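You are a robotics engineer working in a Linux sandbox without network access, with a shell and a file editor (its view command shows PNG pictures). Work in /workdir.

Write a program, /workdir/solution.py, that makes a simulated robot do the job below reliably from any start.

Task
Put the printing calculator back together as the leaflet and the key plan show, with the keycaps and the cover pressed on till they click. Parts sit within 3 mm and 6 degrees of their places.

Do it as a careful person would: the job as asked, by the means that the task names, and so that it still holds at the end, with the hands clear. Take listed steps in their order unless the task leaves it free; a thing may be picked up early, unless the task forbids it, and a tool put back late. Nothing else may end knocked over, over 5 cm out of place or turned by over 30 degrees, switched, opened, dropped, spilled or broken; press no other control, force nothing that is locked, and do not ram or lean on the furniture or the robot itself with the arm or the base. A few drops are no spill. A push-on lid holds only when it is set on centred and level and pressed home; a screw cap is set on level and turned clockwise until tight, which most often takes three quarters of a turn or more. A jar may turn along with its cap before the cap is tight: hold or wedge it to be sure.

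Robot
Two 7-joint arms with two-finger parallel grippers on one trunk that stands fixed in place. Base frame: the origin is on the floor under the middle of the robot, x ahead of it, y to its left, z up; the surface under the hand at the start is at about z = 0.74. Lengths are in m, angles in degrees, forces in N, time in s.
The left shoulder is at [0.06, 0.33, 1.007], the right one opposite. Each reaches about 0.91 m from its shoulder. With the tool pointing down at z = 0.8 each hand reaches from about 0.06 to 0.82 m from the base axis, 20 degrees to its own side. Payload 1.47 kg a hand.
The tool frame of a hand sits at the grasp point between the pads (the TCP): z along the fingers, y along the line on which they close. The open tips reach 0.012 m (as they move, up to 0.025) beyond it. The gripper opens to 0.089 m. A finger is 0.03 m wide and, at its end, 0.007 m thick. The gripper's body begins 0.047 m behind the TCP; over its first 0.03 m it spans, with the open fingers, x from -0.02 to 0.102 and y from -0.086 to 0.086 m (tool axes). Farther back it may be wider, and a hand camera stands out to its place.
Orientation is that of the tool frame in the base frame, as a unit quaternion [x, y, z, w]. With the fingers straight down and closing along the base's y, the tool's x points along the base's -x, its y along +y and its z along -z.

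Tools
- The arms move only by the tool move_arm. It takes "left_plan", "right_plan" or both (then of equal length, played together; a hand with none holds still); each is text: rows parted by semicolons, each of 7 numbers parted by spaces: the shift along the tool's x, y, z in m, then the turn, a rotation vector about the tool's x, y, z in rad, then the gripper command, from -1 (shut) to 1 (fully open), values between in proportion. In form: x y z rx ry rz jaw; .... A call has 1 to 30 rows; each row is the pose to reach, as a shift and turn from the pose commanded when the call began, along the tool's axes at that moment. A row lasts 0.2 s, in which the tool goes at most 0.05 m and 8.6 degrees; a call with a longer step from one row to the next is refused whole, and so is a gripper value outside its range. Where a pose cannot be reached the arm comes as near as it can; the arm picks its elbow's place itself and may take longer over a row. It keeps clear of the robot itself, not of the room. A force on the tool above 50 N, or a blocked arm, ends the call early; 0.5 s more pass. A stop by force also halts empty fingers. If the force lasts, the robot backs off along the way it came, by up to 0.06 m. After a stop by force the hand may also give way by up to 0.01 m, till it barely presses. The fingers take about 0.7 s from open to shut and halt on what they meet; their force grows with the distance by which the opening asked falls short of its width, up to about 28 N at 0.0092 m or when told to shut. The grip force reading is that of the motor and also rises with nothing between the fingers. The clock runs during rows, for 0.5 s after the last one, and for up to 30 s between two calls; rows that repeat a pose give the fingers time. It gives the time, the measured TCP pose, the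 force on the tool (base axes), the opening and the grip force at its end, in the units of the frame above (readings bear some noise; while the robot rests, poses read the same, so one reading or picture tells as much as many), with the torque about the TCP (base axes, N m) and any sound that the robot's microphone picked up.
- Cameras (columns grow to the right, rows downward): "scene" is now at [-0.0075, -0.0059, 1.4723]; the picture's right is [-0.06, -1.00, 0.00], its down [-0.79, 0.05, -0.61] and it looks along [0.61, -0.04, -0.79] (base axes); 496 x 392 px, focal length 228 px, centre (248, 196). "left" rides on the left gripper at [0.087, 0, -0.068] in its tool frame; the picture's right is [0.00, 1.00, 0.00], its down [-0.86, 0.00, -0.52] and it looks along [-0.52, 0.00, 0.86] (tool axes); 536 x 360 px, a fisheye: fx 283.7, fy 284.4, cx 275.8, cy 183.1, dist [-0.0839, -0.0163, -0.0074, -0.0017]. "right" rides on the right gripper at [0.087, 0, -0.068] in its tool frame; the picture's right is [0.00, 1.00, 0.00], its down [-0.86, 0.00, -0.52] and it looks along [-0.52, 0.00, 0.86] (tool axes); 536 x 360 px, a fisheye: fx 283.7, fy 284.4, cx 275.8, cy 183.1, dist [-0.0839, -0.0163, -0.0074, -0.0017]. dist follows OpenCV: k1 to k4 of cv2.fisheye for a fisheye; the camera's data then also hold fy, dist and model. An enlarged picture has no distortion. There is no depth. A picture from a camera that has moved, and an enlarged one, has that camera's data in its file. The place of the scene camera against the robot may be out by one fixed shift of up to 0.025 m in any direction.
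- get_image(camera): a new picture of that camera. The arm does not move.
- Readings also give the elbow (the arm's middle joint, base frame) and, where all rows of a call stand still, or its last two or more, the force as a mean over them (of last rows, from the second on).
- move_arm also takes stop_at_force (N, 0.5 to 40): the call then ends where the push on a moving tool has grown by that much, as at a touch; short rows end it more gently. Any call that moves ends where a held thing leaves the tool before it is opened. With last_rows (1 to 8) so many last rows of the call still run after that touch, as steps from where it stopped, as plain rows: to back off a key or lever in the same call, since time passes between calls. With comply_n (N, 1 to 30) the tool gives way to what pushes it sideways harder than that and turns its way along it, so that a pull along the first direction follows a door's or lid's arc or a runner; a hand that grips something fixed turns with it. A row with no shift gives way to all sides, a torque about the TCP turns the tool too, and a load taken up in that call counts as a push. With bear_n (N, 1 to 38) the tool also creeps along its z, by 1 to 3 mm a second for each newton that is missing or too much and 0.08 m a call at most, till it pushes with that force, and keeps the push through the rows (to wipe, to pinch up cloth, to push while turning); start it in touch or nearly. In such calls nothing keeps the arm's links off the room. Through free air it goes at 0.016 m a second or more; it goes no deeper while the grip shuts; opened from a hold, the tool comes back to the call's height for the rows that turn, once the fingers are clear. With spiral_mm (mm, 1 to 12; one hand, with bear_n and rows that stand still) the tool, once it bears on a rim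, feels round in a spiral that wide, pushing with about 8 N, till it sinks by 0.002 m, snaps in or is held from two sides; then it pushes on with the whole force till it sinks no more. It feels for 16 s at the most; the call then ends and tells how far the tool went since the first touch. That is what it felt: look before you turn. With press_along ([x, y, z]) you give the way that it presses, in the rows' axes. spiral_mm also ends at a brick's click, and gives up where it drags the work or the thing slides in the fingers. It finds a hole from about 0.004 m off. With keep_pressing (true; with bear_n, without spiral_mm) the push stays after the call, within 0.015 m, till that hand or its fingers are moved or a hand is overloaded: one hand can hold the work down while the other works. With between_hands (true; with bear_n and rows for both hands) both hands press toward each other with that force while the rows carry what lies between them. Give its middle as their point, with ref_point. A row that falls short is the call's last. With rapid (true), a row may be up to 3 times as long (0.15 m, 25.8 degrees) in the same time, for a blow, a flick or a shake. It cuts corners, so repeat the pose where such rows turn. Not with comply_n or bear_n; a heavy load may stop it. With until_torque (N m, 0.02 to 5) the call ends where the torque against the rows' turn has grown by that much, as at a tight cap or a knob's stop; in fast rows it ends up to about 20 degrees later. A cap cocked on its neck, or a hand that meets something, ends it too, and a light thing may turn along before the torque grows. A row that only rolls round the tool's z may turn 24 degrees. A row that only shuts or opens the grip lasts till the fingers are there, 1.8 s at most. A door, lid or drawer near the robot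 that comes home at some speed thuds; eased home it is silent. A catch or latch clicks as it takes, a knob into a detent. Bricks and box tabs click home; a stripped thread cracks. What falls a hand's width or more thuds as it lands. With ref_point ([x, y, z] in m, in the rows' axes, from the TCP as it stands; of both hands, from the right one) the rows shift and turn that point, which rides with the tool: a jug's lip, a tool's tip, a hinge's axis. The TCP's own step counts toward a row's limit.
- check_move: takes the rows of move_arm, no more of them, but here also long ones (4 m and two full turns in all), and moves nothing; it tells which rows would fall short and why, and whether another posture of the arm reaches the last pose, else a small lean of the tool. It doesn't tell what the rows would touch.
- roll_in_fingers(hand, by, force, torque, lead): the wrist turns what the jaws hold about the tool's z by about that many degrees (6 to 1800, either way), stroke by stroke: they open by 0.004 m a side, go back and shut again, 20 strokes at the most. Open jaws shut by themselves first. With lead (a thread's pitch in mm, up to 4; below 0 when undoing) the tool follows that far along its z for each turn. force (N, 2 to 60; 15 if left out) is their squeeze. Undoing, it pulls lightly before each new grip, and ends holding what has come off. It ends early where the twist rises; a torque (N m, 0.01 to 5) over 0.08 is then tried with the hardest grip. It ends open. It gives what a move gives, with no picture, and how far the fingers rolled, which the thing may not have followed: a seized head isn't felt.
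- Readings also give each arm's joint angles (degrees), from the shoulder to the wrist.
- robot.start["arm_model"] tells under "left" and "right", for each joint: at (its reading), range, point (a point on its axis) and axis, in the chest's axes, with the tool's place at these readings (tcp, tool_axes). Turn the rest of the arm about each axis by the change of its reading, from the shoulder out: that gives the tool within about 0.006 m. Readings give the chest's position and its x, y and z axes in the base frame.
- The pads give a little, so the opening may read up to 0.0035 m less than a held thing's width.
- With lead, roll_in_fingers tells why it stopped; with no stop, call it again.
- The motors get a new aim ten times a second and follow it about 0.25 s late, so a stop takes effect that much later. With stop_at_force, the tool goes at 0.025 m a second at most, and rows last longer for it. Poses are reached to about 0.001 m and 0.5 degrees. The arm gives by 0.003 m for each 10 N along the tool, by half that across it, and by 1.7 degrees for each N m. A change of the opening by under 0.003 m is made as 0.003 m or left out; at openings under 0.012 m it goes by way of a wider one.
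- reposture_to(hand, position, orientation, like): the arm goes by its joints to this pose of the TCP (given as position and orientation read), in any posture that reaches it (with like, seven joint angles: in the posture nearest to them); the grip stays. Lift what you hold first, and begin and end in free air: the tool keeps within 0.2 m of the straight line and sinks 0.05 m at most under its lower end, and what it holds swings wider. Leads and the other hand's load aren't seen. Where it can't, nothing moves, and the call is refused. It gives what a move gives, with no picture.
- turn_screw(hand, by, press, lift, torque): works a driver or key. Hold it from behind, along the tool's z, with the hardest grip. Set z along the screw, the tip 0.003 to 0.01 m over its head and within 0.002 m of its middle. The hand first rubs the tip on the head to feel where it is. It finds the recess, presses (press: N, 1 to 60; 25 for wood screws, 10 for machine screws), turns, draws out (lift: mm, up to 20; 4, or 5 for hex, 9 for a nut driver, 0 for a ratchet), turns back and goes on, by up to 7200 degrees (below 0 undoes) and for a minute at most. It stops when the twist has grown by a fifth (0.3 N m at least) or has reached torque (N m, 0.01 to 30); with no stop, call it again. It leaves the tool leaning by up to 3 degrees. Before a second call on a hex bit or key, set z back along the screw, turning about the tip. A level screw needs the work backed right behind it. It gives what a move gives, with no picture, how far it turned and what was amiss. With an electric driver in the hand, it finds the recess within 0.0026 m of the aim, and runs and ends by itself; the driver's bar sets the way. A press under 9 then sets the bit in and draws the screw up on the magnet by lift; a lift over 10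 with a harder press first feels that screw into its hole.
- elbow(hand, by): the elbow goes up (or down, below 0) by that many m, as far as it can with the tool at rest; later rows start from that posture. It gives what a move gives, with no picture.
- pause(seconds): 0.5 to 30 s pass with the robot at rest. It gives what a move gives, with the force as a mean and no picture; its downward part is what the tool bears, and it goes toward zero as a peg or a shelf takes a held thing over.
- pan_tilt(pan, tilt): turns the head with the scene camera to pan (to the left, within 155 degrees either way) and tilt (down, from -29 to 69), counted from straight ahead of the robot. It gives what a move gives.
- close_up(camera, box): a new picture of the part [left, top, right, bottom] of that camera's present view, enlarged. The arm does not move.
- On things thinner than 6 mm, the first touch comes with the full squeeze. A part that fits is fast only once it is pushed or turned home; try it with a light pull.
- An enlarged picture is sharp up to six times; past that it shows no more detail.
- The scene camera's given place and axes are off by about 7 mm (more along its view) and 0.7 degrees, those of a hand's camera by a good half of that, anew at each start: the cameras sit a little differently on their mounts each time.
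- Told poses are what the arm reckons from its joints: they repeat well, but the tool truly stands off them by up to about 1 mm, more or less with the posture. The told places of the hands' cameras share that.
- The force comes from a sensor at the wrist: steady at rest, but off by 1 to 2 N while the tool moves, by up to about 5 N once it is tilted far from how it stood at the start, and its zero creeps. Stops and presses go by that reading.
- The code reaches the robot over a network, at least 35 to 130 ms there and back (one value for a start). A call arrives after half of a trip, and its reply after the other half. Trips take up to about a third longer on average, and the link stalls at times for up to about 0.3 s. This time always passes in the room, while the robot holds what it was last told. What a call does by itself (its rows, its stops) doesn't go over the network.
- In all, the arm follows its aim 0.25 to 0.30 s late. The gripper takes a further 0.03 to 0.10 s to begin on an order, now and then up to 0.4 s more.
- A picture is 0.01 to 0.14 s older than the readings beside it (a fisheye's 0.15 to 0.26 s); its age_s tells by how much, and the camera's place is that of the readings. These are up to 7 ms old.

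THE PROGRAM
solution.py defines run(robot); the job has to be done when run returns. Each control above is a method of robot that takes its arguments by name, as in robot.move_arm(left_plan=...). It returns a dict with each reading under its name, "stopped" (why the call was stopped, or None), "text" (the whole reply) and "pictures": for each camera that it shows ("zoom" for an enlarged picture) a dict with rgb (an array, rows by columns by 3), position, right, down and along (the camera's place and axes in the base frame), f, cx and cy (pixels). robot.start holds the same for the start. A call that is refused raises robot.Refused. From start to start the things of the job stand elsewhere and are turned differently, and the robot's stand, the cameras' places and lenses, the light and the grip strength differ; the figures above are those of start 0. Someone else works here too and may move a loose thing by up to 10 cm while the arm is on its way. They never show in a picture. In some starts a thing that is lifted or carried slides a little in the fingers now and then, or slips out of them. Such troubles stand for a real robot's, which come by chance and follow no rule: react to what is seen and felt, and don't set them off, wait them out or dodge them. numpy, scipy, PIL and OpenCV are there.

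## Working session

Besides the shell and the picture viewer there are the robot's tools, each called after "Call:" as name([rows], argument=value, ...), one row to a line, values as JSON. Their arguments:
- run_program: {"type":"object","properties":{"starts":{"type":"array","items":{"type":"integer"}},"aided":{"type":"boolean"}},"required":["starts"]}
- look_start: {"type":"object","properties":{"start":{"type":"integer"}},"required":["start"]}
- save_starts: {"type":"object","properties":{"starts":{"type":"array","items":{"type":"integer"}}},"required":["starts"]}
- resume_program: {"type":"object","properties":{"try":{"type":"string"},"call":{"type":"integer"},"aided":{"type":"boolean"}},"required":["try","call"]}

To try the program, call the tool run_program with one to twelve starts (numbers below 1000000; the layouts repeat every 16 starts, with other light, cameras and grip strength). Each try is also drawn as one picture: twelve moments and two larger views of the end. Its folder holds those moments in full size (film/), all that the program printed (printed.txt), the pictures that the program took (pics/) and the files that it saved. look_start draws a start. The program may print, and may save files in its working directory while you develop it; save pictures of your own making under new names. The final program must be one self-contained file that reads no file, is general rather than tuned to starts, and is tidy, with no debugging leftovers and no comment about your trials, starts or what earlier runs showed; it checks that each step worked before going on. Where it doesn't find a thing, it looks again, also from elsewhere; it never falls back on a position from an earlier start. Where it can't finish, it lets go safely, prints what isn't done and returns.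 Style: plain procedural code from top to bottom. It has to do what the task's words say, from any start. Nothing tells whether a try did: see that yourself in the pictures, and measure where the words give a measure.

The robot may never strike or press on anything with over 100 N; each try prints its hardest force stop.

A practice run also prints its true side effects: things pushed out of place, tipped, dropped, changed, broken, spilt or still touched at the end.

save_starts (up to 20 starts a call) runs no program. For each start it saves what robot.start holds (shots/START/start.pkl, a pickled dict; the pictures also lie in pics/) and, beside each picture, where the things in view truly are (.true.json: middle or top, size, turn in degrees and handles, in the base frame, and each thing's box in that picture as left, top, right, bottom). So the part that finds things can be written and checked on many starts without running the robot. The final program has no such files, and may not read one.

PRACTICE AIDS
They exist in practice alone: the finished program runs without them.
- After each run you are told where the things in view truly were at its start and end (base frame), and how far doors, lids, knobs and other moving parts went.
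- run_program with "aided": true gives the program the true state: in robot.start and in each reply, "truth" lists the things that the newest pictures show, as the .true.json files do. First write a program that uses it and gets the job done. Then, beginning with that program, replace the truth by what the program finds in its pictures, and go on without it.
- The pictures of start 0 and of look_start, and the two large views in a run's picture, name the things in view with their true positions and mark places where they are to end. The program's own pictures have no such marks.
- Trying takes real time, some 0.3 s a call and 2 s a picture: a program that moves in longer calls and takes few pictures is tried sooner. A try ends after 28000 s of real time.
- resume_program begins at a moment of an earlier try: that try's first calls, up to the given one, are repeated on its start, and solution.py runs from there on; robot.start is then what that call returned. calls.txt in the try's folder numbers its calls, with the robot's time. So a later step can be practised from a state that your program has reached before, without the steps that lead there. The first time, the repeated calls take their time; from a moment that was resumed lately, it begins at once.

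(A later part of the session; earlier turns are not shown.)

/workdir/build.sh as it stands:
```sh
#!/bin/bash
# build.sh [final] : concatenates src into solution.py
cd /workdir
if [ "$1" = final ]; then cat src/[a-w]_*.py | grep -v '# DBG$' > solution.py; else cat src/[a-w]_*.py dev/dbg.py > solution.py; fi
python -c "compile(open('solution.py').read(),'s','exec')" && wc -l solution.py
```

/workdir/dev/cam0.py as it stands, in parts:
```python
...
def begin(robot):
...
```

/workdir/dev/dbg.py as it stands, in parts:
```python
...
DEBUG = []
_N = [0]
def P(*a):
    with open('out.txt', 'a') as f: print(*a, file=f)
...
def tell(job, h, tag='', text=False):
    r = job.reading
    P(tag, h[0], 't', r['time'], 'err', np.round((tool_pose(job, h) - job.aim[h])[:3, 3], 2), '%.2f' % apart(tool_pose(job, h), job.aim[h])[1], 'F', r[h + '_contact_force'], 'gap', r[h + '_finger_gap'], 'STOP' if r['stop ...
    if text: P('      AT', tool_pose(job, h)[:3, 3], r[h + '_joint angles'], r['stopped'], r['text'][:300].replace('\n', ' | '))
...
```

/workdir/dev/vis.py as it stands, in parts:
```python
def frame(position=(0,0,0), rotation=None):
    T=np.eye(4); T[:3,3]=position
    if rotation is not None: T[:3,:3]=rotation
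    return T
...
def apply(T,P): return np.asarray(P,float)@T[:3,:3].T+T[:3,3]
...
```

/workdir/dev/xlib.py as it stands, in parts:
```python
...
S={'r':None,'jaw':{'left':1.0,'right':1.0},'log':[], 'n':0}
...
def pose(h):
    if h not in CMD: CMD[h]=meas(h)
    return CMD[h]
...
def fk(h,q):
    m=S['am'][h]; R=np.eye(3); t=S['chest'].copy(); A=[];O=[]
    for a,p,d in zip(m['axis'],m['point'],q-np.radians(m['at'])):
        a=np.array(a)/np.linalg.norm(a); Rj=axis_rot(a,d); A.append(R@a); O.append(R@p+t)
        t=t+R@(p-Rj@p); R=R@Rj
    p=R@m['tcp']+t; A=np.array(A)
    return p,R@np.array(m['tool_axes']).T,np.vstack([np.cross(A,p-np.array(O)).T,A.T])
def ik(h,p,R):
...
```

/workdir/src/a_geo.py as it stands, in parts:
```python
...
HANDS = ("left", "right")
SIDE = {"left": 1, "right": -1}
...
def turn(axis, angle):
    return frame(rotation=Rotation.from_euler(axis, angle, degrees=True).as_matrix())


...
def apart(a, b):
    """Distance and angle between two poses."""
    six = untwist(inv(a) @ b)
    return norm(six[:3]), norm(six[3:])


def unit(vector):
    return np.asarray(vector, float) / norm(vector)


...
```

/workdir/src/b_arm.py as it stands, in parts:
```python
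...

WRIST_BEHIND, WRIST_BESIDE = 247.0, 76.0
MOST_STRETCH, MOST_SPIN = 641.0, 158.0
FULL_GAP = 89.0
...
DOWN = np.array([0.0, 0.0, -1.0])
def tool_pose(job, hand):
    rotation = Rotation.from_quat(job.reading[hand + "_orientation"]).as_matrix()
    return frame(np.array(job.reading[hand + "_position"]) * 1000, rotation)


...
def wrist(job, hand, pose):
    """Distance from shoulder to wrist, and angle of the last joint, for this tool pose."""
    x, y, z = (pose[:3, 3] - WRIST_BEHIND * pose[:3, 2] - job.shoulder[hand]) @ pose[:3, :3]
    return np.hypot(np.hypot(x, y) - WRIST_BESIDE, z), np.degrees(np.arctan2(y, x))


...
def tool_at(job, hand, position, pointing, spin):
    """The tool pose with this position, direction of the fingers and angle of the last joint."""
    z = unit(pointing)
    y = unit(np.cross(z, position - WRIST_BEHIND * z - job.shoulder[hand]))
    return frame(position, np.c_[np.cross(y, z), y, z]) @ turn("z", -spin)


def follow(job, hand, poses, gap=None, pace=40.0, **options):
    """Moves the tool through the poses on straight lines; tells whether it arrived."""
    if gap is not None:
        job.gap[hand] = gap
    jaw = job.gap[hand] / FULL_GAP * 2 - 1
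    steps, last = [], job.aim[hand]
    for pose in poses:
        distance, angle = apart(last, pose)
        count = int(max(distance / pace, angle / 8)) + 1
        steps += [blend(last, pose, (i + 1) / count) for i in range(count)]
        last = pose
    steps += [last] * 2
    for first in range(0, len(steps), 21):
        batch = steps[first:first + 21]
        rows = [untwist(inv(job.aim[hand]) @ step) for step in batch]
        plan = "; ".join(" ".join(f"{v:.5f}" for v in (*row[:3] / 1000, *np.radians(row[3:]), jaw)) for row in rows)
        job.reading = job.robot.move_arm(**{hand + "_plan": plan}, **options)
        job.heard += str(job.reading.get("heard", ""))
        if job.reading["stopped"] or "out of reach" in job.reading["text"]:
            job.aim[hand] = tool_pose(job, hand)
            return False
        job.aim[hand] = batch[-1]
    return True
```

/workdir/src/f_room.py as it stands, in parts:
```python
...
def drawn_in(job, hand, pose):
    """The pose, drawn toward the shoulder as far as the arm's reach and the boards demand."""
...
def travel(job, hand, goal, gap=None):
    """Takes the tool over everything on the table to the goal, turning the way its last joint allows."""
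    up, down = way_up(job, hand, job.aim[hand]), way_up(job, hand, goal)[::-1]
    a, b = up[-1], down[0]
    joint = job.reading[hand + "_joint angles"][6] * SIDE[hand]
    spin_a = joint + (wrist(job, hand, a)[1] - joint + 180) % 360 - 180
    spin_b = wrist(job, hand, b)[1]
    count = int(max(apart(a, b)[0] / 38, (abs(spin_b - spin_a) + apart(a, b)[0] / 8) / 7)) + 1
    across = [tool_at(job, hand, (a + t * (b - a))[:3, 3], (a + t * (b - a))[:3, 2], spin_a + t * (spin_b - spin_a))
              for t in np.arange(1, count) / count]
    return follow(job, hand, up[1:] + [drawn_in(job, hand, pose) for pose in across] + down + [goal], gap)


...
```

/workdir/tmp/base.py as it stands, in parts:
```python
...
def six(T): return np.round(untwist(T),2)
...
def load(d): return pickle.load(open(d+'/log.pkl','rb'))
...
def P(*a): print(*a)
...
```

View /workdir/tmp/scenes0.png

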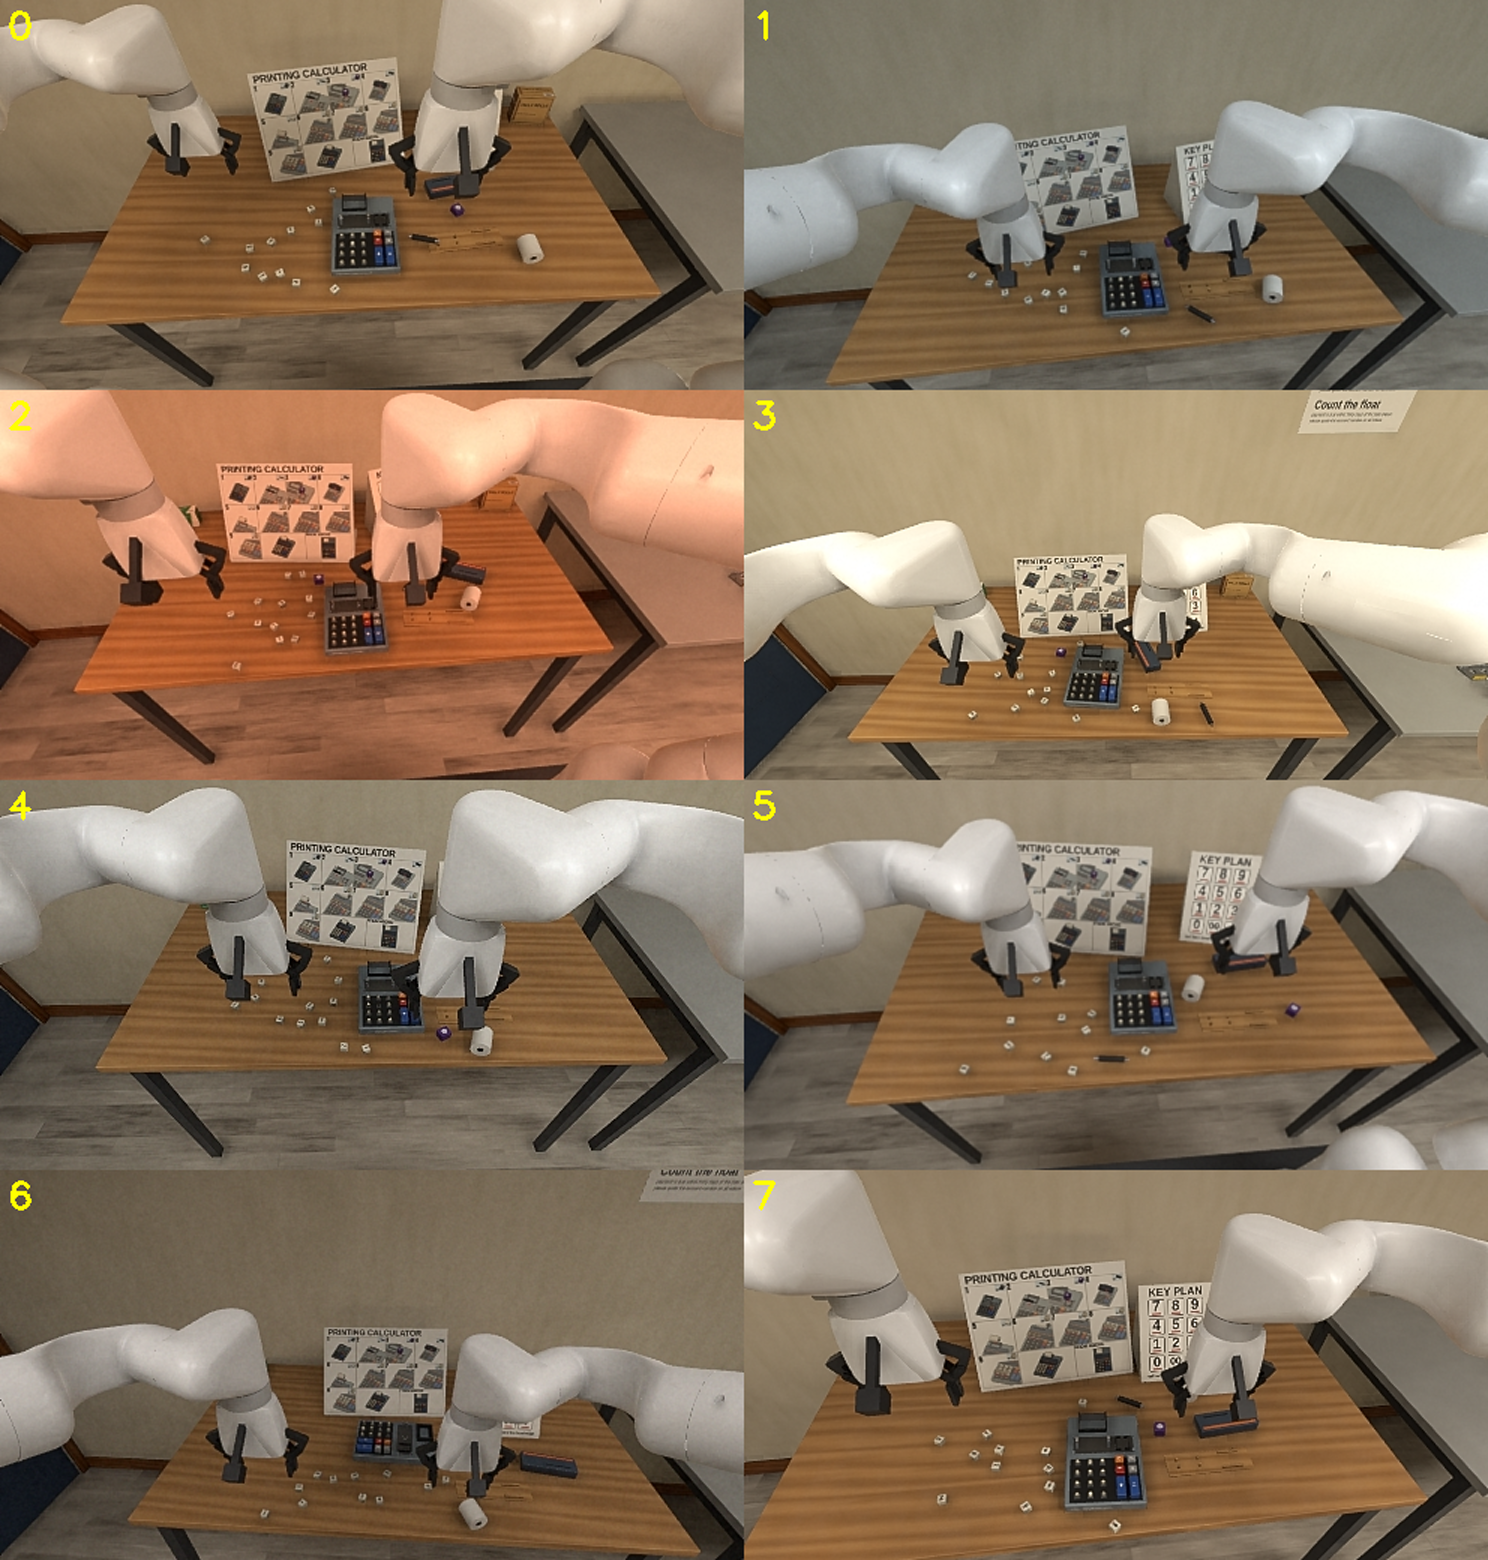

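```bash
cd /workdir; cat tmp/base.py tmp/v.py tmp/log.sh tmp/mkjobs.py tmp/p1.py; ls -la runs/014_start16 runs/012_start0; python - <<'E'
import pickle,numpy as np
s=pickle.load(open('shots/0/start.pkl','rb'))
np.set_printoptions(precision=4,suppress=True)
for h in ('left','right'):
    m=s['arm_model'][h]
    for k,v in m.items(): print(h,k,np.array(v).tolist())
E
```

```text
import pickle,glob,os,sys,time
os.chdir('/workdir')
for f in sorted(glob.glob('src/[a-w]_*.py')): exec(compile(open(f).read(),f,'exec'))
np.set_printoptions(precision=2,suppress=True,linewidth=180)
def six(T): return np.round(untwist(T),2)
SETS=sorted(glob.glob('runs/01[12]_start*'),key=lambda s:int(s.split('start')[1]))
def load(d): return pickle.load(open(d+'/log.pkl','rb'))
def montage(ims,cols,name='tmp/a.png'):
    H=max(i.shape[0] for i in ims); W=max(i.shape[1] for i in ims); m=np.zeros((H*-(-len(ims)//cols),W*cols,3),np.uint8)
    for k,im in enumerate(ims):
        if im.ndim==2: im=np.dstack([im]*3)
        r,c=divmod(k,cols); m[r*H:r*H+im.shape[0],c*W:c*W+im.shape[1]]=np.clip(im,0,255)
    cv2.imwrite(name,m[...,::-1])
DEBUG=[None]
def P(*a): print(*a)
def snap(*a): pass
def draw(k=-1,sc=1,crop=None):
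    view,pose,points,at,miss,weight,H=DEBUG[k]
    im=cv2.resize(np.clip(255*(view.image/255)**0.7,0,255).astype(np.uint8),None,fx=sc,fy=sc,interpolation=cv2.INTER_CUBIC)
    sp=pixels(view,points,pose)
    for a,e,w in zip(sp,miss,weight): cv2.circle(im,tuple((a*sc*16-8).astype(int)),10,(0,255,0) if abs(e)<1.2 and w>0 else (255,0,0) if w>0 else (0,120,255),-1,16,4)
    if crop:
        c=(sp.mean(0)*sc).astype(int); im=cv2.getRectSubPix(im,(crop,crop),(float(c[0]),float(c[1])))
    return im
def truth_of(d):
    import json
    n=int(d.split('start')[1])%16; T={}
    for c in ['scene','left','right']:
        for t in json.load(open(f'shots/{n}/pics/000_{c}.true.json'))['things']: T[tuple(t['centre'])]=t
    return list(T.values())
NAME={'number keycap':'cap','printing calculator':'calculator','platen roller':'platen','ink cartridge':'cartridge','tally roll':'roll','printer cover':'cover'}
def views(run):
    out={}
    with open('runs/%s/views.pkl'%run,'rb') as f:
        while True:
            try: d=pickle.load(f)
            except Exception: break
            out[d['n']]=d
    return out
def as_view(d): return SimpleNamespace(pose=d['vpose'],f=d['f'],centre=d['centre'],image=cv2.imdecode(d['jpg'],1)[...,::-1].astype(np.float32))
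def overlay(d,size=500,lines=True):
    v=as_view(d); im=np.clip(255*(v.image/255)**0.7,0,255).astype(np.uint8).copy(); t=d['tag'].split()
    sh=[]
    if t[0]=='calc': sh=CALCULATOR_EDGES+[edge(STEM+(x,y,0)) for x,y in STEMS.values()]
    elif len(t)>1 and t[1] in list(KINDS)+list(STEMS): sh=kind_of(t[1]).edges
    for s in sh*lines:
        p,_=outline(v,d['pose'],s)
        for a in pixels(v,p,d['pose'])[::2]: cv2.circle(im,tuple((np.clip(a,-999,9999)*16-8).astype(int)),10,(0,255,0),-1,16,4)
    k=size/max(im.shape[:2]); im=cv2.resize(im,None,fx=k,fy=k,interpolation=cv2.INTER_AREA)
    cv2.putText(im,'%d %s'%(d['n'],d['tag']),(3,14),0,0.5,(255,255,0),1); return im
# v.py cols size run:n,n,n run:n ...
exec(open('/workdir/tmp/base.py').read())
ims=[]
for a in sys.argv[3:]:
    r,ns=a.split(':'); V=views(r); ims+=[overlay(V[int(n)],int(sys.argv[2])) for n in ns.split(',')]
montage(ims,int(sys.argv[1]))
#!/bin/bash
# log.sh run 'from-regex' lines : compact log
awk -v a="$2" '$0~a{f=1} f' /workdir/runs/$1/out.txt | sed -z 's/\n *\[#\([0-9]*\)[^]]*\]/ #\1/g' | sed -E 's/ +/ /g; s/\[ /[/g; s/(snap|thud|click)+/\1/' | grep -v '^ AT' | cut -c1-${4:-170} | head -$3
exec(open('/workdir/tmp/base.py').read())
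import json
def P(*a): pass
JOBS={}
j0=pickle.load(open('runs/013_start14/job.pkl','rb'))
ORDER='5 00 1 8 3 7 . 4 9 2 0 6'.split()
for d in SETS:
    n=int(d.split('start')[1])
    L=load(d); tiles=[view_of(x,np.eye(4)) for t,x in L if t=='tile']
    job=SimpleNamespace(fitted=[],loose={},calculator=np.eye(4),rest=None,map=None,shoulder=j0.shoulder,seat=j0.seat)
    map_table(job,tiles); top=job.map
    leads=leads_in(top,top.islands,('cover',))
    T=truth_of(d); caps=[t for t in T if t['name']=='number keycap']
    off=None
    for t in T:
        k=NAME.get(t['name'])
        if k=='calculator':
            true=on_table(t['centre'][0]*1000,t['centre'][1]*1000,t['yaw']); off=(true-job.calculator)[:3,3]*(1,1,0); job.calculator=true
        elif k and k!='cap': job.loose[k]=shift(*np.array(t['centre'])*1000)@turn('z',t['yaw'])
    for key,t in zip(ORDER,caps): job.loose[key]=shift(t['centre'][0]*1000,t['centre'][1]*1000,747.5)@turn('z',t['yaw'])
    if 'cover' not in job.loose: job.loose['cover']=shift(*off)@leads[0][1]
    if job.rest is not None: job.rest=shift(*off)@job.rest
    job.map=SimpleNamespace(pose=shift(*off)@top.pose,f=top.f,centre=top.centre,to_boards=top.to_boards,to_edge=top.to_edge)
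    print(n,len(job.loose),off.round(),job.calculator[:2,3],heading(job.calculator).round(),flush=True)
    JOBS[n]=job
pickle.dump(JOBS,open('tmp/jobs.pkl','wb'))
exec(open('/workdir/tmp/base.py').read())
JOBS=pickle.load(open('tmp/jobs.pkl','rb'))
def lean(t): return np.degrees(np.arccos(min(1,-t[2,2])))
def carry(job,way):
    if way is None: print('   no carry'); return False
    print('   carry',way.name,way.hand,'%.1f'%way.cost,way.start[:2,3].round(),way.goal[:2,3].round(),round(lean(way.goal@way.grip.pose)))
    job.loose[way.name]=way.goal; return True
def go(*a): return True
def measure_calculator(*a): return True
def grasp(job,way):
    print('   drag',way.hand,way.cost,lean(way.start@way.grip.pose)); job.calculator=way.goal@inv(HOLDER); return False
for n,job in JOBS.items():
    if len(sys.argv)>1 and str(n) not in sys.argv[1:]: continue
    out=[];t0=time.time(); job.failed=[]
    print(n,seat_distance(job))
    if seat_distance(job)>FARTHEST_SEAT: draw_near(job)
    for name in SEATS:
        way=choose_way(job,name)
        if way is None: out.append(name[:4]+':NONE')
        else: out.append('%s:%s%.0f/%.0f'%(name[:4],way.hand[0],way.cost,lean(way.goal@way.grip.pose)))
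        del job.loose[name]; job.fitted.append(name)
    print(n,'%.0fs'%(time.time()-t0),' '.join(out),flush=True)
runs/012_start0:
total 19552
drwxr-xr-x  2 agent agent     4096 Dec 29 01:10 .
drwxr-xr-x 36 agent agent     4096 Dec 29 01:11 ..
-rw-r--r--  1 agent agent      807 Jan  1  1970 calls.txt
-rw-r--r--  1 agent agent  1244311 Jan  1  1970 film.png
-rw-r--r--  1 agent agent 18746437 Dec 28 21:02 log.pkl
-rw-r--r--  1 agent agent     2466 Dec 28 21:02 out.txt
-rw-r--r--  1 agent agent        0 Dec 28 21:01 printed.txt
-rw-r--r--  1 agent agent     9289 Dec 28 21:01 solution.py

runs/014_start16:
total 15344
drwxr-xr-x  2 agent agent     4096 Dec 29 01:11 .
drwxr-xr-x 36 agent agent     4096 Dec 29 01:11 ..
-rw-r--r--  1 agent agent    10684 Jan  1  1970 calls.txt
-rw-r--r--  1 agent agent  1242189 Jan  1  1970 film.png
-rw-r--r--  1 agent agent  4273155 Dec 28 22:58 job.pkl
-rw-r--r--  1 agent agent    26539 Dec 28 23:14 out.txt
-rw-r--r--  1 agent agent       29 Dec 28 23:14 printed.txt
-rw-r--r--  1 agent agent    64852 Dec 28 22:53 solution.py
-rw-r--r--  1 agent agent 10069182 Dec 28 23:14 views.pkl
left at [103.49, -39.26, -80.81, 107.33, -39.16, 82.21, -148.43]
left range [[-175.0, 175.0], [-116.0, 118.0], [-175.0, 175.0], [-3.0, 181.0], [-175.0, 175.0], [-95.0, 178.0], [-175.0, 175.0]]
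left point [[0.06, 0.33, 0.0], [0.06, 0.33, 0.0], [0.1032, 0.5103, 0.2269], [0.1521, 0.4919, 0.2322], [0.4739, 0.352, 0.2458], [0.4739, 0.352, 0.2458], [0.5389, 0.3123, 0.1489]]
left axis [[0.0, 0.0, -1.0], [0.9724, -0.2332, 0.0], [-0.1476, -0.6153, -0.7743], [0.3336, 0.7061, -0.6247], [-0.8449, 0.5179, 0.1342], [0.5228, 0.8525, 0.0014], [-0.0019, -0.0005, 1.0]]
left slides [False, False, False, False, False, False, False]
left tcp [0.5392, 0.3123, -0.0008]
left tool_axes [[-1.0, -0.0009, -0.0019], [-0.0009, 1.0, 0.0005], [0.0019, 0.0005, -1.0]]
right at [59.56, -21.48, -20.58, 115.34, -7.45, 84.97, -139.1]
right range [[-175.0, 175.0], [-116.0, 118.0], [-175.0, 175.0], [-3.0, 181.0], [-175.0, 175.0], [-95.0, 178.0], [-175.0, 175.0]]
right point [[0.06, -0.33, 0.0], [0.06, -0.33, 0.0], [0.0056, -0.4225, 0.2726], [0.0447, -0.3924, 0.2906], [0.3141, -0.1719, 0.3369], [0.3141, -0.1719, 0.3369], [0.3714, -0.1222, 0.2399]]
right axis [[0.0, 0.0, 1.0], [-0.8621, 0.5067, 0.0], [-0.1856, -0.3157, 0.9305], [-0.6413, 0.7564, 0.1288], [0.7523, 0.6529, -0.0884], [-0.6555, 0.7552, -0.0005], [-0.0002, -0.0008, -1.0]]
right slides [False, False, False, False, False, False, False]
right tcp [0.3714, -0.1223, 0.0901]
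right tool_axes [[-1.0, -0.001, 0.0002], [-0.001, 1.0, -0.0008], [-0.0002, -0.0008, -1.0]]
```

```bash
cd /workdir
cat > tmp/k2.py <<'E'
exec(open('/workdir/tmp/base.py').read())
import importlib.util
sp=importlib.util.spec_from_file_location('x','dev/xlib.py'); X=importlib.util.module_from_spec(sp); sp.loader.exec_module(X)
s=pickle.load(open('shots/0/start.pkl','rb')); X.S['am']=s['arm_model']; X.S['chest']=np.array(s['chest position'])
job=begin(SimpleNamespace(start=s))
UPPER,FORE=297.7,351.2
def posture(job,hand,pose):
    stretch,spin=wrist(job,hand,pose)
    to=pose[:3,3]-WRIST_BEHIND*pose[:3,2]-job.shoulder[hand]
    beside=(pose@turn('z',spin))[:3,0]
    to=to-WRIST_BESIDE*beside
    az=np.arctan2(to[1],to[0])
    rise=np.arctan2(to[2],norm(to[:2]))
    sh=np.arccos(np.clip((UPPER**2+stretch**2-FORE**2)/(2*UPPER*stretch),-1,1))
    el=np.arccos(np.clip((UPPER**2+FORE**2-stretch**2)/(2*UPPER*FORE),-1,1))
    q2=90-np.degrees(rise+sh)-10.2; q4=np.degrees(el)-22.95
    lean=np.degrees(np.arctan2(pose[:2,2]@unit(to[:2]),-pose[2,2]))
    return np.array([-SIDE[hand]*np.degrees(az),q2,0,q4,0,q4-q2-lean,spin*SIDE[hand]])
for hand in HANDS:
    for pos,point,spin in [((500,100,900),DOWN,0),((700,-100,800),DOWN+(0.5,0,0),60),((230,580*SIDE[hand],1010),DOWN,-90),((500,0,800),DOWN+(0,0.5,0),120)]:
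        T=tool_at(job,hand,np.array(pos,float),point,spin); q=posture(job,hand,T); p,R,_=X.fk(hand,np.radians(q))
        print(hand,q.round(),six(inv(T)@frame(p*1000,R)), np.degrees(X.ik(hand,T[:3,3]/1000,T[:3,:3])).round())
# sag of joint interpolation
for a,b in [((300,330,900),(600,330,900)),((450,330,900),(740,330,900)),((230,580,1010),(450,350,900)),((400,300,900),(400,0,900)),((700,200,900),(700,-100,900)),((230,580,1010),(680,-50,900))]:
    qa,qb=[posture(job,'left',tool_at(job,'left',np.array(p,float),DOWN,0)) for p in (a,b)]
    print(a,b,[ (X.fk('left',np.radians(qa+(qb-qa)*t))[0]*1000-(np.array(a)*(1-t)+np.array(b)*t)).round() for t in (0,0.5,1)])
E
timeout 100 python tmp/k2.py; grep -n "reposture" -r runs/01[12]_*/out.txt | head -3; grep -h "refused\|jump err" runs/0*/out.txt | head -20
```

```text
left [28.  9.  0. 63.  0. 54. -0.] [ 148.77   -0.16 -485.88   -0.     54.42   -0.01] [ 28.   9.   0. 117.  -0.  54.   0.]
left [ 38.  59.   0. 118.   0.  37.  60.] [-384.94 -382.66   64.56   37.65  -42.46    1.75] [ 40.  60.  -6.  62. -18.  39.  69.]
left [-56. -35.   0.  39.   0.  74. -90.] [  -0.06  253.97 -740.41  102.      0.     -0.  ] [-56. -35.   0. 141.   0.  74. -90.]
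left [ 46.  41.   0.  93.   0.  72. 120.] [-59.16 -89.63  32.38  15.57 -11.38   8.69] [ 46.  41.  -3.  86. -18.  73. 131.]
right [44. 31.  0. 95.  0. 64. -0.] [-65.05   0.08  68.16  -0.   -10.17   0.  ] [44. 32.  0. 85.  0. 64.  0.]
right [ 23.  39.   0.  80.   0.  16. -60.] [  89.04  154.14 -121.16  -13.37   18.11    6.67] [ 26.  39.  -6.  99. -19.  17. -47.]
right [-56. -35.   0.  39.   0.  74.  90.] [   0.    253.54 -740.14  101.96    0.01    0.01] [-56. -35.  -0. 141.  -0.  74.  90.]
right [  27.   24.    0.   57.    0.   20. -120.] [ -18.32  364.66 -545.56  -49.    -48.76  -18.22] [  25.   24.    8.  121.   43.   29. -150.]
(300, 330, 900) (600, 330, 900) [array([-598.,    0.,  857.]), array([-64.,   0., 824.]), array([138.,   0., 283.])]
(450, 330, 900) (740, 330, 900) [array([-53.,   0., 854.]), array([106.,   0., 167.]), array([-487.,    0., -234.])]
(230, 580, 1010) (450, 350, 900) [array([-143., -210.,  740.]), array([-112.,  -40.,  813.]), array([-51.,  -2., 853.])]
(400, 300, 900) (400, 0, 900) [array([-215.,   19.,  932.]), array([ 28.,  12., 804.]), array([ 93., -90., 582.])]
(700, 200, 900) (700, -100, 900) [array([-272.,   55., -199.]), array([-585.,  257., -206.]), array([-746.,  502.,  -12.])]
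(230, 580, 1010) (680, -50, 900) [array([-143., -210.,  740.]), array([ 76., 166., -11.]), array([-727.,  446.,  -11.])]
l left jump err [ 0.  -0.2  0.1] [-0.23  0.04  0.19] None [-43. -30.  -0. 131.   0.  79. 117.] [-44.0, -30.0, 1.1, 131.1, 0.7, 79.0, 117.0] t 6.2
calc right jump err [-0.1  0.  -0.4] [-0.01  0.06 -0.12] None [  21.   39.    4.   69.   10.   95. -152.] [21.0, 39.3, 4.4, 69.3, 9.7, 94.6, -152.2] t 8.8
calc right jump err [-0.6  0.1  0.6] [ 0.13 -0.1   0.11] None [  35.    5.   -0.  122.   -3.   50. -139.] [31.0, 5.0, 4.3, 121.9, -3.7, 50.0, -138.5] t 12.3
calc right jump err [-0.1  0.5 -0.4] [ 0.08 -0.2   0.22] None [ 48.  -4.  -4. 146. -55.  28. -85.] [35.9, -4.4, 8.1, 145.9, -54.6, 27.0, -84.9] t 15.9
calc right jump err [-0.   0.5 -0. ] [-0.09  0.16  0.05] None [ 45.  15.  -1. 111. -16.  56. -77.] [43.5, 15.2, 0.7, 110.3, -16.7, 56.9, -76.4] t 19.1
calc right jump err [ 0.2  0.  -0. ] [ 0.12  0.13 -0.09] None [ 46.  44.  -2.  66. -14.  88. -39.] [45.6, 44.5, -1.3, 66.2, -14.5, 87.8, -38.5] t 22.5
calc right jump err [-0.6 -0.1  0.3] [-0.08 -0.19  0.15] None [ 28.  11.   1. 113.  12.  50. -65.] [27.4, 11.4, 1.4, 113.4, 11.9, 49.6, -64.6] t 25.9
calc right jump err [-0.1 -0.6 -0.5] [-0.07  0.07 -0.07] None [ 30.  10.   0. 117.   3.  42. -11.] [33.5, 9.6, -3.2, 117.3, 3.5, 42.2, -11.9] t 29.5
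calc right jump err [ 0.5 -0.   0.1] [ 0.05  0.05 -0.13] None [ 29.  20.  -0. 101.  -1.  58.  33.] [28.8, 19.8, -0.1, 100.8, -0.6, 58.5, 33.1] t 32.9
calc right jump err [ 0.1 -0.  -0.2] [-0.23  0.08 -0.05] None [ 39.   0.  -3. 132. -34.  31.  67.] [39.3, 0.6, -2.9, 132.3, -33.7, 31.2, 67.1] t 36.1
calc right jump err [-0.   0.6  0.3] [ 0.1   0.1  -0.19] None [ 42.  32.  -2.  82. -17.  86. 139.] [42.3, 32.2, -1.7, 81.2, -17.3, 85.8, 138.9] t 40.0
calc right jump err [-0.3  0.3  0.3] [ 0.01  0.06 -0.13] None [ 24.   8.   0. 117.   4.  52. 116.] [25.4, 8.3, -0.8, 117.4, 4.4, 52.5, 116.1] t 43.2
calc right jump err [ 0.2 -0.7 -0.6] [ 0.04 -0.2  -0.17] None [  6.   6.   3. 131.  45.  44.  70.] [11.7, 6.3, -2.3, 131.1, 45.7, 44.5, 69.7] t 46.6
a right jump err [0.  0.1 0.5] [-0.09  0.24  0.02] None [  19.  -12.   -1.  127.   -0.   64. -151.] [19.0, -11.5, -0.5, 126.9, -0.1, 64.8, -151.5] t 53.5
cart right jump err [ 0.3 -0.2  0.2] [ 0.27 -0.06  0.04] None [   3.   57.   11.   46.    1.  104. -159.] [3.4, 57.3, 10.8, 46.4, 0.9, 104.3, -159.6] t 56.0
cart right jump err [-0.1  0.1 -0. ] [-0.02 -0.03  0.21] None [  20.    3.   -4.  142.  -37.   16. -121.] [16.2, 3.4, 0.1, 141.6, -37.3, 16.5, -120.6] t 60.0
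cart right jump err [ 0.3 -0.3  0.1] [ 0.05 -0.11  0.19] None [ -2.  17.   3. 117.  25.  46.  82.] [0.9, 16.8, -0.4, 116.6, 26.3, 46.4, 81.1] t 66.2
platen right jump err [-0.1  0.  -0.1] [0.12 0.14 0.06] None [  23.   28.   -2.  101.  -12.   41. -130.] [22.7, 28.2, -1.5, 100.6, -12.5, 41.7, -129.9] t 72.6
roll right jump err [-0.2 -0.2 -0. ] [0.19 0.14 0.07] None [   0.   22.    5.  108.  -10.   37. -156.] [-0.5, 22.1, 5.4, 108.1, -9.8, 37.3, -155.6] t 75.5
cover right jump err [ 0.1 -0.4  0.2] [ 0.05 -0.08 -0.07] None [ -17.   43.   10.   70.    4.   94. -159.] [-17.1, 43.1, 10.2, 70.4, 3.7, 94.2, -158.6] t 78.8
```

```bash
cd /workdir; sed -i 's/return np.array(\[-SIDE\[hand\]\*np.degrees(az),q2,0,q4,0/return np.array([-SIDE[hand]*np.degrees(az),q2,0,180-q4,0/' tmp/k2.py; timeout 100 python tmp/k2.py
```

```text
left [ 28.   9.   0. 117.   0.  54.  -0.] [-0.22 -0.13 -0.31 -0.   -0.   -0.  ] [ 28.   9.   0. 117.  -0.  54.   0.]
left [38. 59.  0. 62.  0. 37. 60.] [-47.71  35.84 -10.12  -8.85 -13.49  -6.52] [ 40.  60.  -6.  62. -18.  39.  69.]
left [-56. -35.   0. 141.   0.  74. -90.] [-0.05  0.1  -0.17 -0.    0.   -0.  ] [-56. -35.   0. 141.   0.  74. -90.]
left [ 46.  41.   0.  87.   0.  72. 120.] [-69.03 -52.81 -12.56  10.11 -15.06   7.65] [ 46.  41.  -3.  86. -18.  73. 131.]
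right [44. 31.  0. 85.  0. 64. -0.] [-0.3   0.09 -0.38 -0.01  0.    0.  ] [44. 32.  0. 85.  0. 64.  0.]
right [ 23.  39.   0. 100.   0.  16. -60.] [ 32.75 -15.16  -4.19   4.61   8.86   4.96] [ 26.  39.  -6.  99. -19.  17. -47.]
right [-56. -35.   0. 141.   0.  74.  90.] [-0.02  0.25 -0.13  0.    0.    0.  ] [-56. -35.  -0. 141.  -0.  74.  90.]
right [  27.   24.    0.  123.    0.   20. -120.] [-82.83 -38.12 -20.73  10.78 -20.81  -5.15] [  25.   24.    8.  121.   43.   29. -150.]
(300, 330, 900) (600, 330, 900) [array([-0.,  0.,  0.]), array([-3.,  0., 43.]), array([-0.,  0.,  0.])]
(450, 330, 900) (740, 330, 900) [array([-0.,  0.,  0.]), array([26.,  0., 31.]), array([-0.,  0.,  0.])]
(230, 580, 1010) (450, 350, 900) [array([-0., -0.,  0.]), array([27., 38.,  5.]), array([-0.,  0.,  0.])]
(400, 300, 900) (400, 0, 900) [array([-0.,  0.,  0.]), array([31., 10.,  7.]), array([-0.,  0.,  0.])]
(700, 200, 900) (700, -100, 900) [array([-0.,  0.,  0.]), array([ 2., 12., -2.]), array([-49.,  33., -11.])]
(230, 580, 1010) (680, -50, 900) [array([-0., -0.,  0.]), array([152., 183.,  98.]), array([-14.,   9.,  -3.])]
```

```bash
cd /workdir; cp -r src old/src3; python - <<'E'
import re
p='src/b_arm.py'; s=open(p).read()
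s=s.replace('''WRIST_BEHIND, WRIST_BESIDE = 247.0, 76.0
''','''UPPER_ARM, FOREARM, WRIST_BEHIND, WRIST_BESIDE = 297.7, 351.2, 247.0, 76.0
SHOULDER_CRANK, ELBOW_CRANK = 10.2, 22.95
''')
s=s.replace('''def follow(job, hand, poses''','''def corner_angle(a, b, opposite):
    return np.degrees(np.arccos(np.clip((a * a + b * b - opposite ** 2) / (2 * a * b), -1, 1)))


def posture(job, hand, pose):
    """Joint angles near those that reach the pose with the elbow up and the wrist not flipped."""
    stretch, spin = wrist(job, hand, pose)
    x, y, z = apply(pose @ turn("z", spin), (WRIST_BESIDE, 0, -WRIST_BEHIND)) * (1, 1, 1) - job.shoulder[hand]
    bearing, rise, lean = np.degrees(np.arctan2((y, z, pose[:2, 2] @ unit((x, y))), (x, np.hypot(x, y), -pose[2, 2])))
    shoulder = 90 - rise - corner_angle(UPPER_ARM, stretch, FOREARM) - SHOULDER_CRANK
    elbow = corner_angle(UPPER_ARM, FOREARM, stretch) - ELBOW_CRANK
    return [-SIDE[hand] * bearing, shoulder, 0, 180 - elbow, 0, elbow - shoulder - lean, SIDE[hand] * spin]


def swing(job, hand, poses):
    """Takes the tool to the last of the poses by the arm's joints, or through all of them if that is refused."""
    goal = poses[-1]
    try:
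        job.reading = job.robot.reposture_to(
            hand=hand, position=(goal[:3, 3] / 1000).tolist(), like=[float(v) for v in posture(job, hand, goal)],
            orientation=Rotation.from_matrix(goal[:3, :3]).as_quat().tolist())
    except job.robot.Refused as refusal:
        P("   REFUSED", refusal, goal[:3, 3], np.round(posture(job, hand, goal)), job.reading[hand + "_joint angles"])  # DBG
        return follow(job, hand, poses)
    job.aim[hand] = tool_pose(job, hand) if job.reading["stopped"] else goal
    if VERBOSE: P("   swing", hand[0], job.reading["time"], goal[:3, 3], np.round(posture(job, hand, goal)), np.round(job.reading[hand + "_joint angles"]), apart(goal, tool_pose(job, hand)), job.reading["text"][:100])  # DBG
    return not job.reading["stopped"]


def follow(job, hand, poses''')
s=s.replace("(WRIST_BESIDE, 0, -WRIST_BEHIND)) * (1, 1, 1)","(WRIST_BESIDE, 0, -WRIST_BEHIND))")
open(p,'w').write(s)
p='src/f_room.py'; s=open(p).read()
s=s.replace('''    return follow(job, hand, up[1:] + [drawn_in(job, hand, pose) for pose in across] + down + [goal], gap)
''','''    across = [drawn_in(job, hand, pose) for pose in across] + [b]
    legs = np.array_split(np.array(across), min(int(apart(a, b)[0] / 320) + 1, len(across)))
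    return ((len(up) == 1 or follow(job, hand, up[1:])) and all(swing(job, hand, leg) for leg in legs)
            and follow(job, hand, down, gap))
''')
open(p,'w').write(s)
p='dev/dbg.py'; s=open(p).read()
s=s.replace("_N = [0]","_N = [0]\nVERBOSE = True")
s=s.replace("'REACH' if 'out of reach' in r['text'] else '', job.heard[-40:])","'REACH' if 'out of reach' in r['text'] else '', job.heard[-40:], 'q', np.round(r[h + '_joint angles']).astype(int).tolist() if VERBOSE else '')")
open(p,'w').write(s)
E
cat > tmp/k3.py <<'E'
exec(open('/workdir/tmp/base.py').read())
s=pickle.load(open('shots/0/start.pkl','rb'))
job=begin(SimpleNamespace(start=s))
for hand in HANDS:
    for pos,point,spin in [((500,100,900),DOWN,0),((700,-100,800),DOWN+(0.5,0,0),60),((230,580*SIDE[hand],1010),DOWN,-90),((500,0,800),DOWN+(0,0.5,0),120)]:
        T=tool_at(job,hand,np.array(pos,float),point,spin); print(np.round(posture(job,hand,T)))
E
timeout 60 python tmp/k3.py
```

```text
[ 28.  14.   0. 117.   0.  49.  -0.]
[40. 55.  0. 62.  0. 41. 60.]
[-56. -20.   0. 141.   0.  59. -90.]
[ 44.  46.   0.  87.   0.  67. 120.]
[44. 35.  0. 85.  0. 61. -0.]
[ 24.  34.   0. 100.   0.  22. -60.]
[-56. -20.   0. 141.   0.  59.  90.]
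[  26.   21.    0.  123.    0.   23. -120.]
```

```bash
cd /workdir; sed -i 's/(WRIST_BESIDE, 0, -WRIST_BEHIND))/(-WRIST_BESIDE, 0, -WRIST_BEHIND))/' src/b_arm.py; timeout 60 python tmp/k3.py; ./build.sh; cat >> solution.py <<'E'
_fit=fit_part
def fit_part(job,name):
    if name=='8': return False
    return _fit(job,name)
E
```

```text
[ 28.   9.   0. 117.   0.  54.  -0.]
[38. 59.  0. 62.  0. 37. 60.]
[-56. -35.   0. 141.   0.  74. -90.]
[ 46.  41.   0.  87.   0.  72. 120.]
[44. 31.  0. 85.  0. 64. -0.]
[ 23.  39.   0. 100.   0.  16. -60.]
[-56. -35.   0. 141.   0.  74.  90.]
[  27.   24.    0.  123.    0.   20. -120.]
1399 solution.py
```

Call:
run_program(starts=[18,19], aided=true)

```text
start 18: the program ran to its end; ended at 489 s after 350 calls; force stops 0; side effects: none; picture: runs/015_start18/film.png
truly, at the start (base frame, m): printing calculator middle [0.602, -0.012, 0.765], turned -90.0 degrees; platen roller middle [0.732, -0.197, 0.748], turned -49.0 degrees; ink cartridge middle [0.775, 0.093, 0.751], turned -179.0 degrees; tally roll middle [0.633, -0.356, 0.766], turned -28.0 degrees; number keycap middle [0.469, 0.299, 0.747], turned 69.0 degrees; number keycap middle [0.626, 0.112, 0.747], turned -21.0 degrees; number keycap middle [0.594, 0.216, 0.747], turned 135.0 degrees; number keycap middle [0.68, 0.202, 0.747], turned 133.0 degrees; number keycap middle [0.542, 0.154, 0.747], turned -19.0 degrees; number keycap middle [0.543, 0.196, 0.747], turned -71.0 degrees; number keycap middle [0.806, 0.193, 0.747], turned 77.0 degrees; number keycap middle [0.697, 0.275, 0.747], turned 166.0 degrees; number keycap middle [0.808, 0.148, 0.747], turned 102.0 degrees; number keycap middle [0.696, 0.122, 0.747], turned 86.0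 degrees; number keycap middle [0.608, 0.263, 0.747], turned 89.0 degrees; number keycap middle [0.65, 0.347, 0.747], turned 19.0 degrees
truly, at the end (base frame, m): printing calculator middle [0.602, -0.012, 0.765], turned -90.0 degrees; platen roller middle [0.633, 0.011, 0.784], turned 90.0 degrees; ink cartridge middle [0.633, -0.056, 0.781], turned 90.0 degrees; tally roll middle [0.693, 0.012, 0.794], turned -90.0 degrees; number keycap middle [0.469, 0.299, 0.747], turned 69.0 degrees; number keycap middle [0.626, 0.112, 0.747], turned -21.0 degrees; number keycap middle [0.594, 0.216, 0.747], turned 135.0 degrees; number keycap middle [0.68, 0.202, 0.747], turned 133.0 degrees; number keycap middle [0.542, 0.154, 0.747], turned -19.0 degrees; number keycap middle [0.581, 0.046, 0.78], turned -90.0 degrees; number keycap middle [0.806, 0.193, 0.747], turned 77.0 degrees; number keycap middle [0.697, 0.275, 0.747], turned 166.0 degrees; number keycap middle [0.808, 0.148, 0.747], turned 102.0 degrees; number keycap middle [0.696, 0.122, 0.747], turned 86.0 degrees; number keycap middle [0.608, 0.263, 0.747], turned 89.0 degrees; number keycap middle [0.65, 0.347, 0.747], turned 19.0 degrees
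Not fitted: 8, 9, 4, 5, 6, 1, 2, 3, 0, 00, .

start 19: the program ran to its end; ended at 412 s after 311 calls; force stops 0; side effects: none; picture: runs/015_start19/film.png
truly, at the start (base frame, m): printing calculator middle [0.647, 0.063, 0.765], turned -95.0 degrees; platen roller middle [0.5, -0.265, 0.748], turned -170.0 degrees; ink cartridge middle [0.76, 0.196, 0.751], turned -12.0 degrees; tally roll middle [0.498, -0.13, 0.764], turned -1.0 degrees; number keycap middle [0.55, 0.217, 0.747], turned 60.0 degrees; number keycap middle [0.808, 0.132, 0.747], turned 11.0 degrees; number keycap middle [0.526, 0.3, 0.747], turned 146.0 degrees; number keycap middle [0.658, 0.392, 0.747], turned -40.0 degrees; number keycap middle [0.503, 0.419, 0.747], turned -36.0 degrees; number keycap middle [0.653, 0.317, 0.747], turned 106.0 degrees; number keycap middle [0.583, 0.266, 0.747], turned -51.0 degrees; number keycap middle [0.663, 0.212, 0.747], turned 115.0 degrees; number keycap middle [0.519, -0.059, 0.747], turned -152.0 degrees; number keycap middle [0.488, 0.114, 0.747], turned 127.0 degrees; number keycap middle [0.739, 0.339, 0.747], turned -11.0 degrees; number keycap middle [0.592, 0.217, 0.747], turned -83.0 degrees
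truly, at the end (base frame, m): printing calculator middle [0.647, 0.063, 0.765], turned -95.0 degrees; platen roller middle [0.68, 0.086, 0.784], turned -95.0 degrees; ink cartridge middle [0.673, 0.016, 0.781], turned -95.0 degrees; tally roll middle [0.741, 0.079, 0.794], turned 85.0 degrees; number keycap middle [0.55, 0.217, 0.747], turned 60.0 degrees; number keycap middle [0.808, 0.132, 0.747], turned 11.0 degrees; number keycap middle [0.526, 0.3, 0.747], turned 146.0 degrees; number keycap middle [0.658, 0.392, 0.747], turned -40.0 degrees; number keycap middle [0.503, 0.419, 0.747], turned -36.0 degrees; number keycap middle [0.631, 0.123, 0.78], turned -95.0 degrees; number keycap middle [0.583, 0.266, 0.747], turned -51.0 degrees; number keycap middle [0.663, 0.212, 0.747], turned 115.0 degrees; number keycap middle [0.519, -0.059, 0.747], turned -152.0 degrees; number keycap middle [0.488, 0.114, 0.747], turned 127.0 degrees; number keycap middle [0.739, 0.339, 0.747], turned -11.0 degrees; number keycap middle [0.592, 0.217, 0.747], turned -83.0 degrees
Not fitted: 8, 9, 4, 5, 6, 1, 2, 3, 0, 00, .
```

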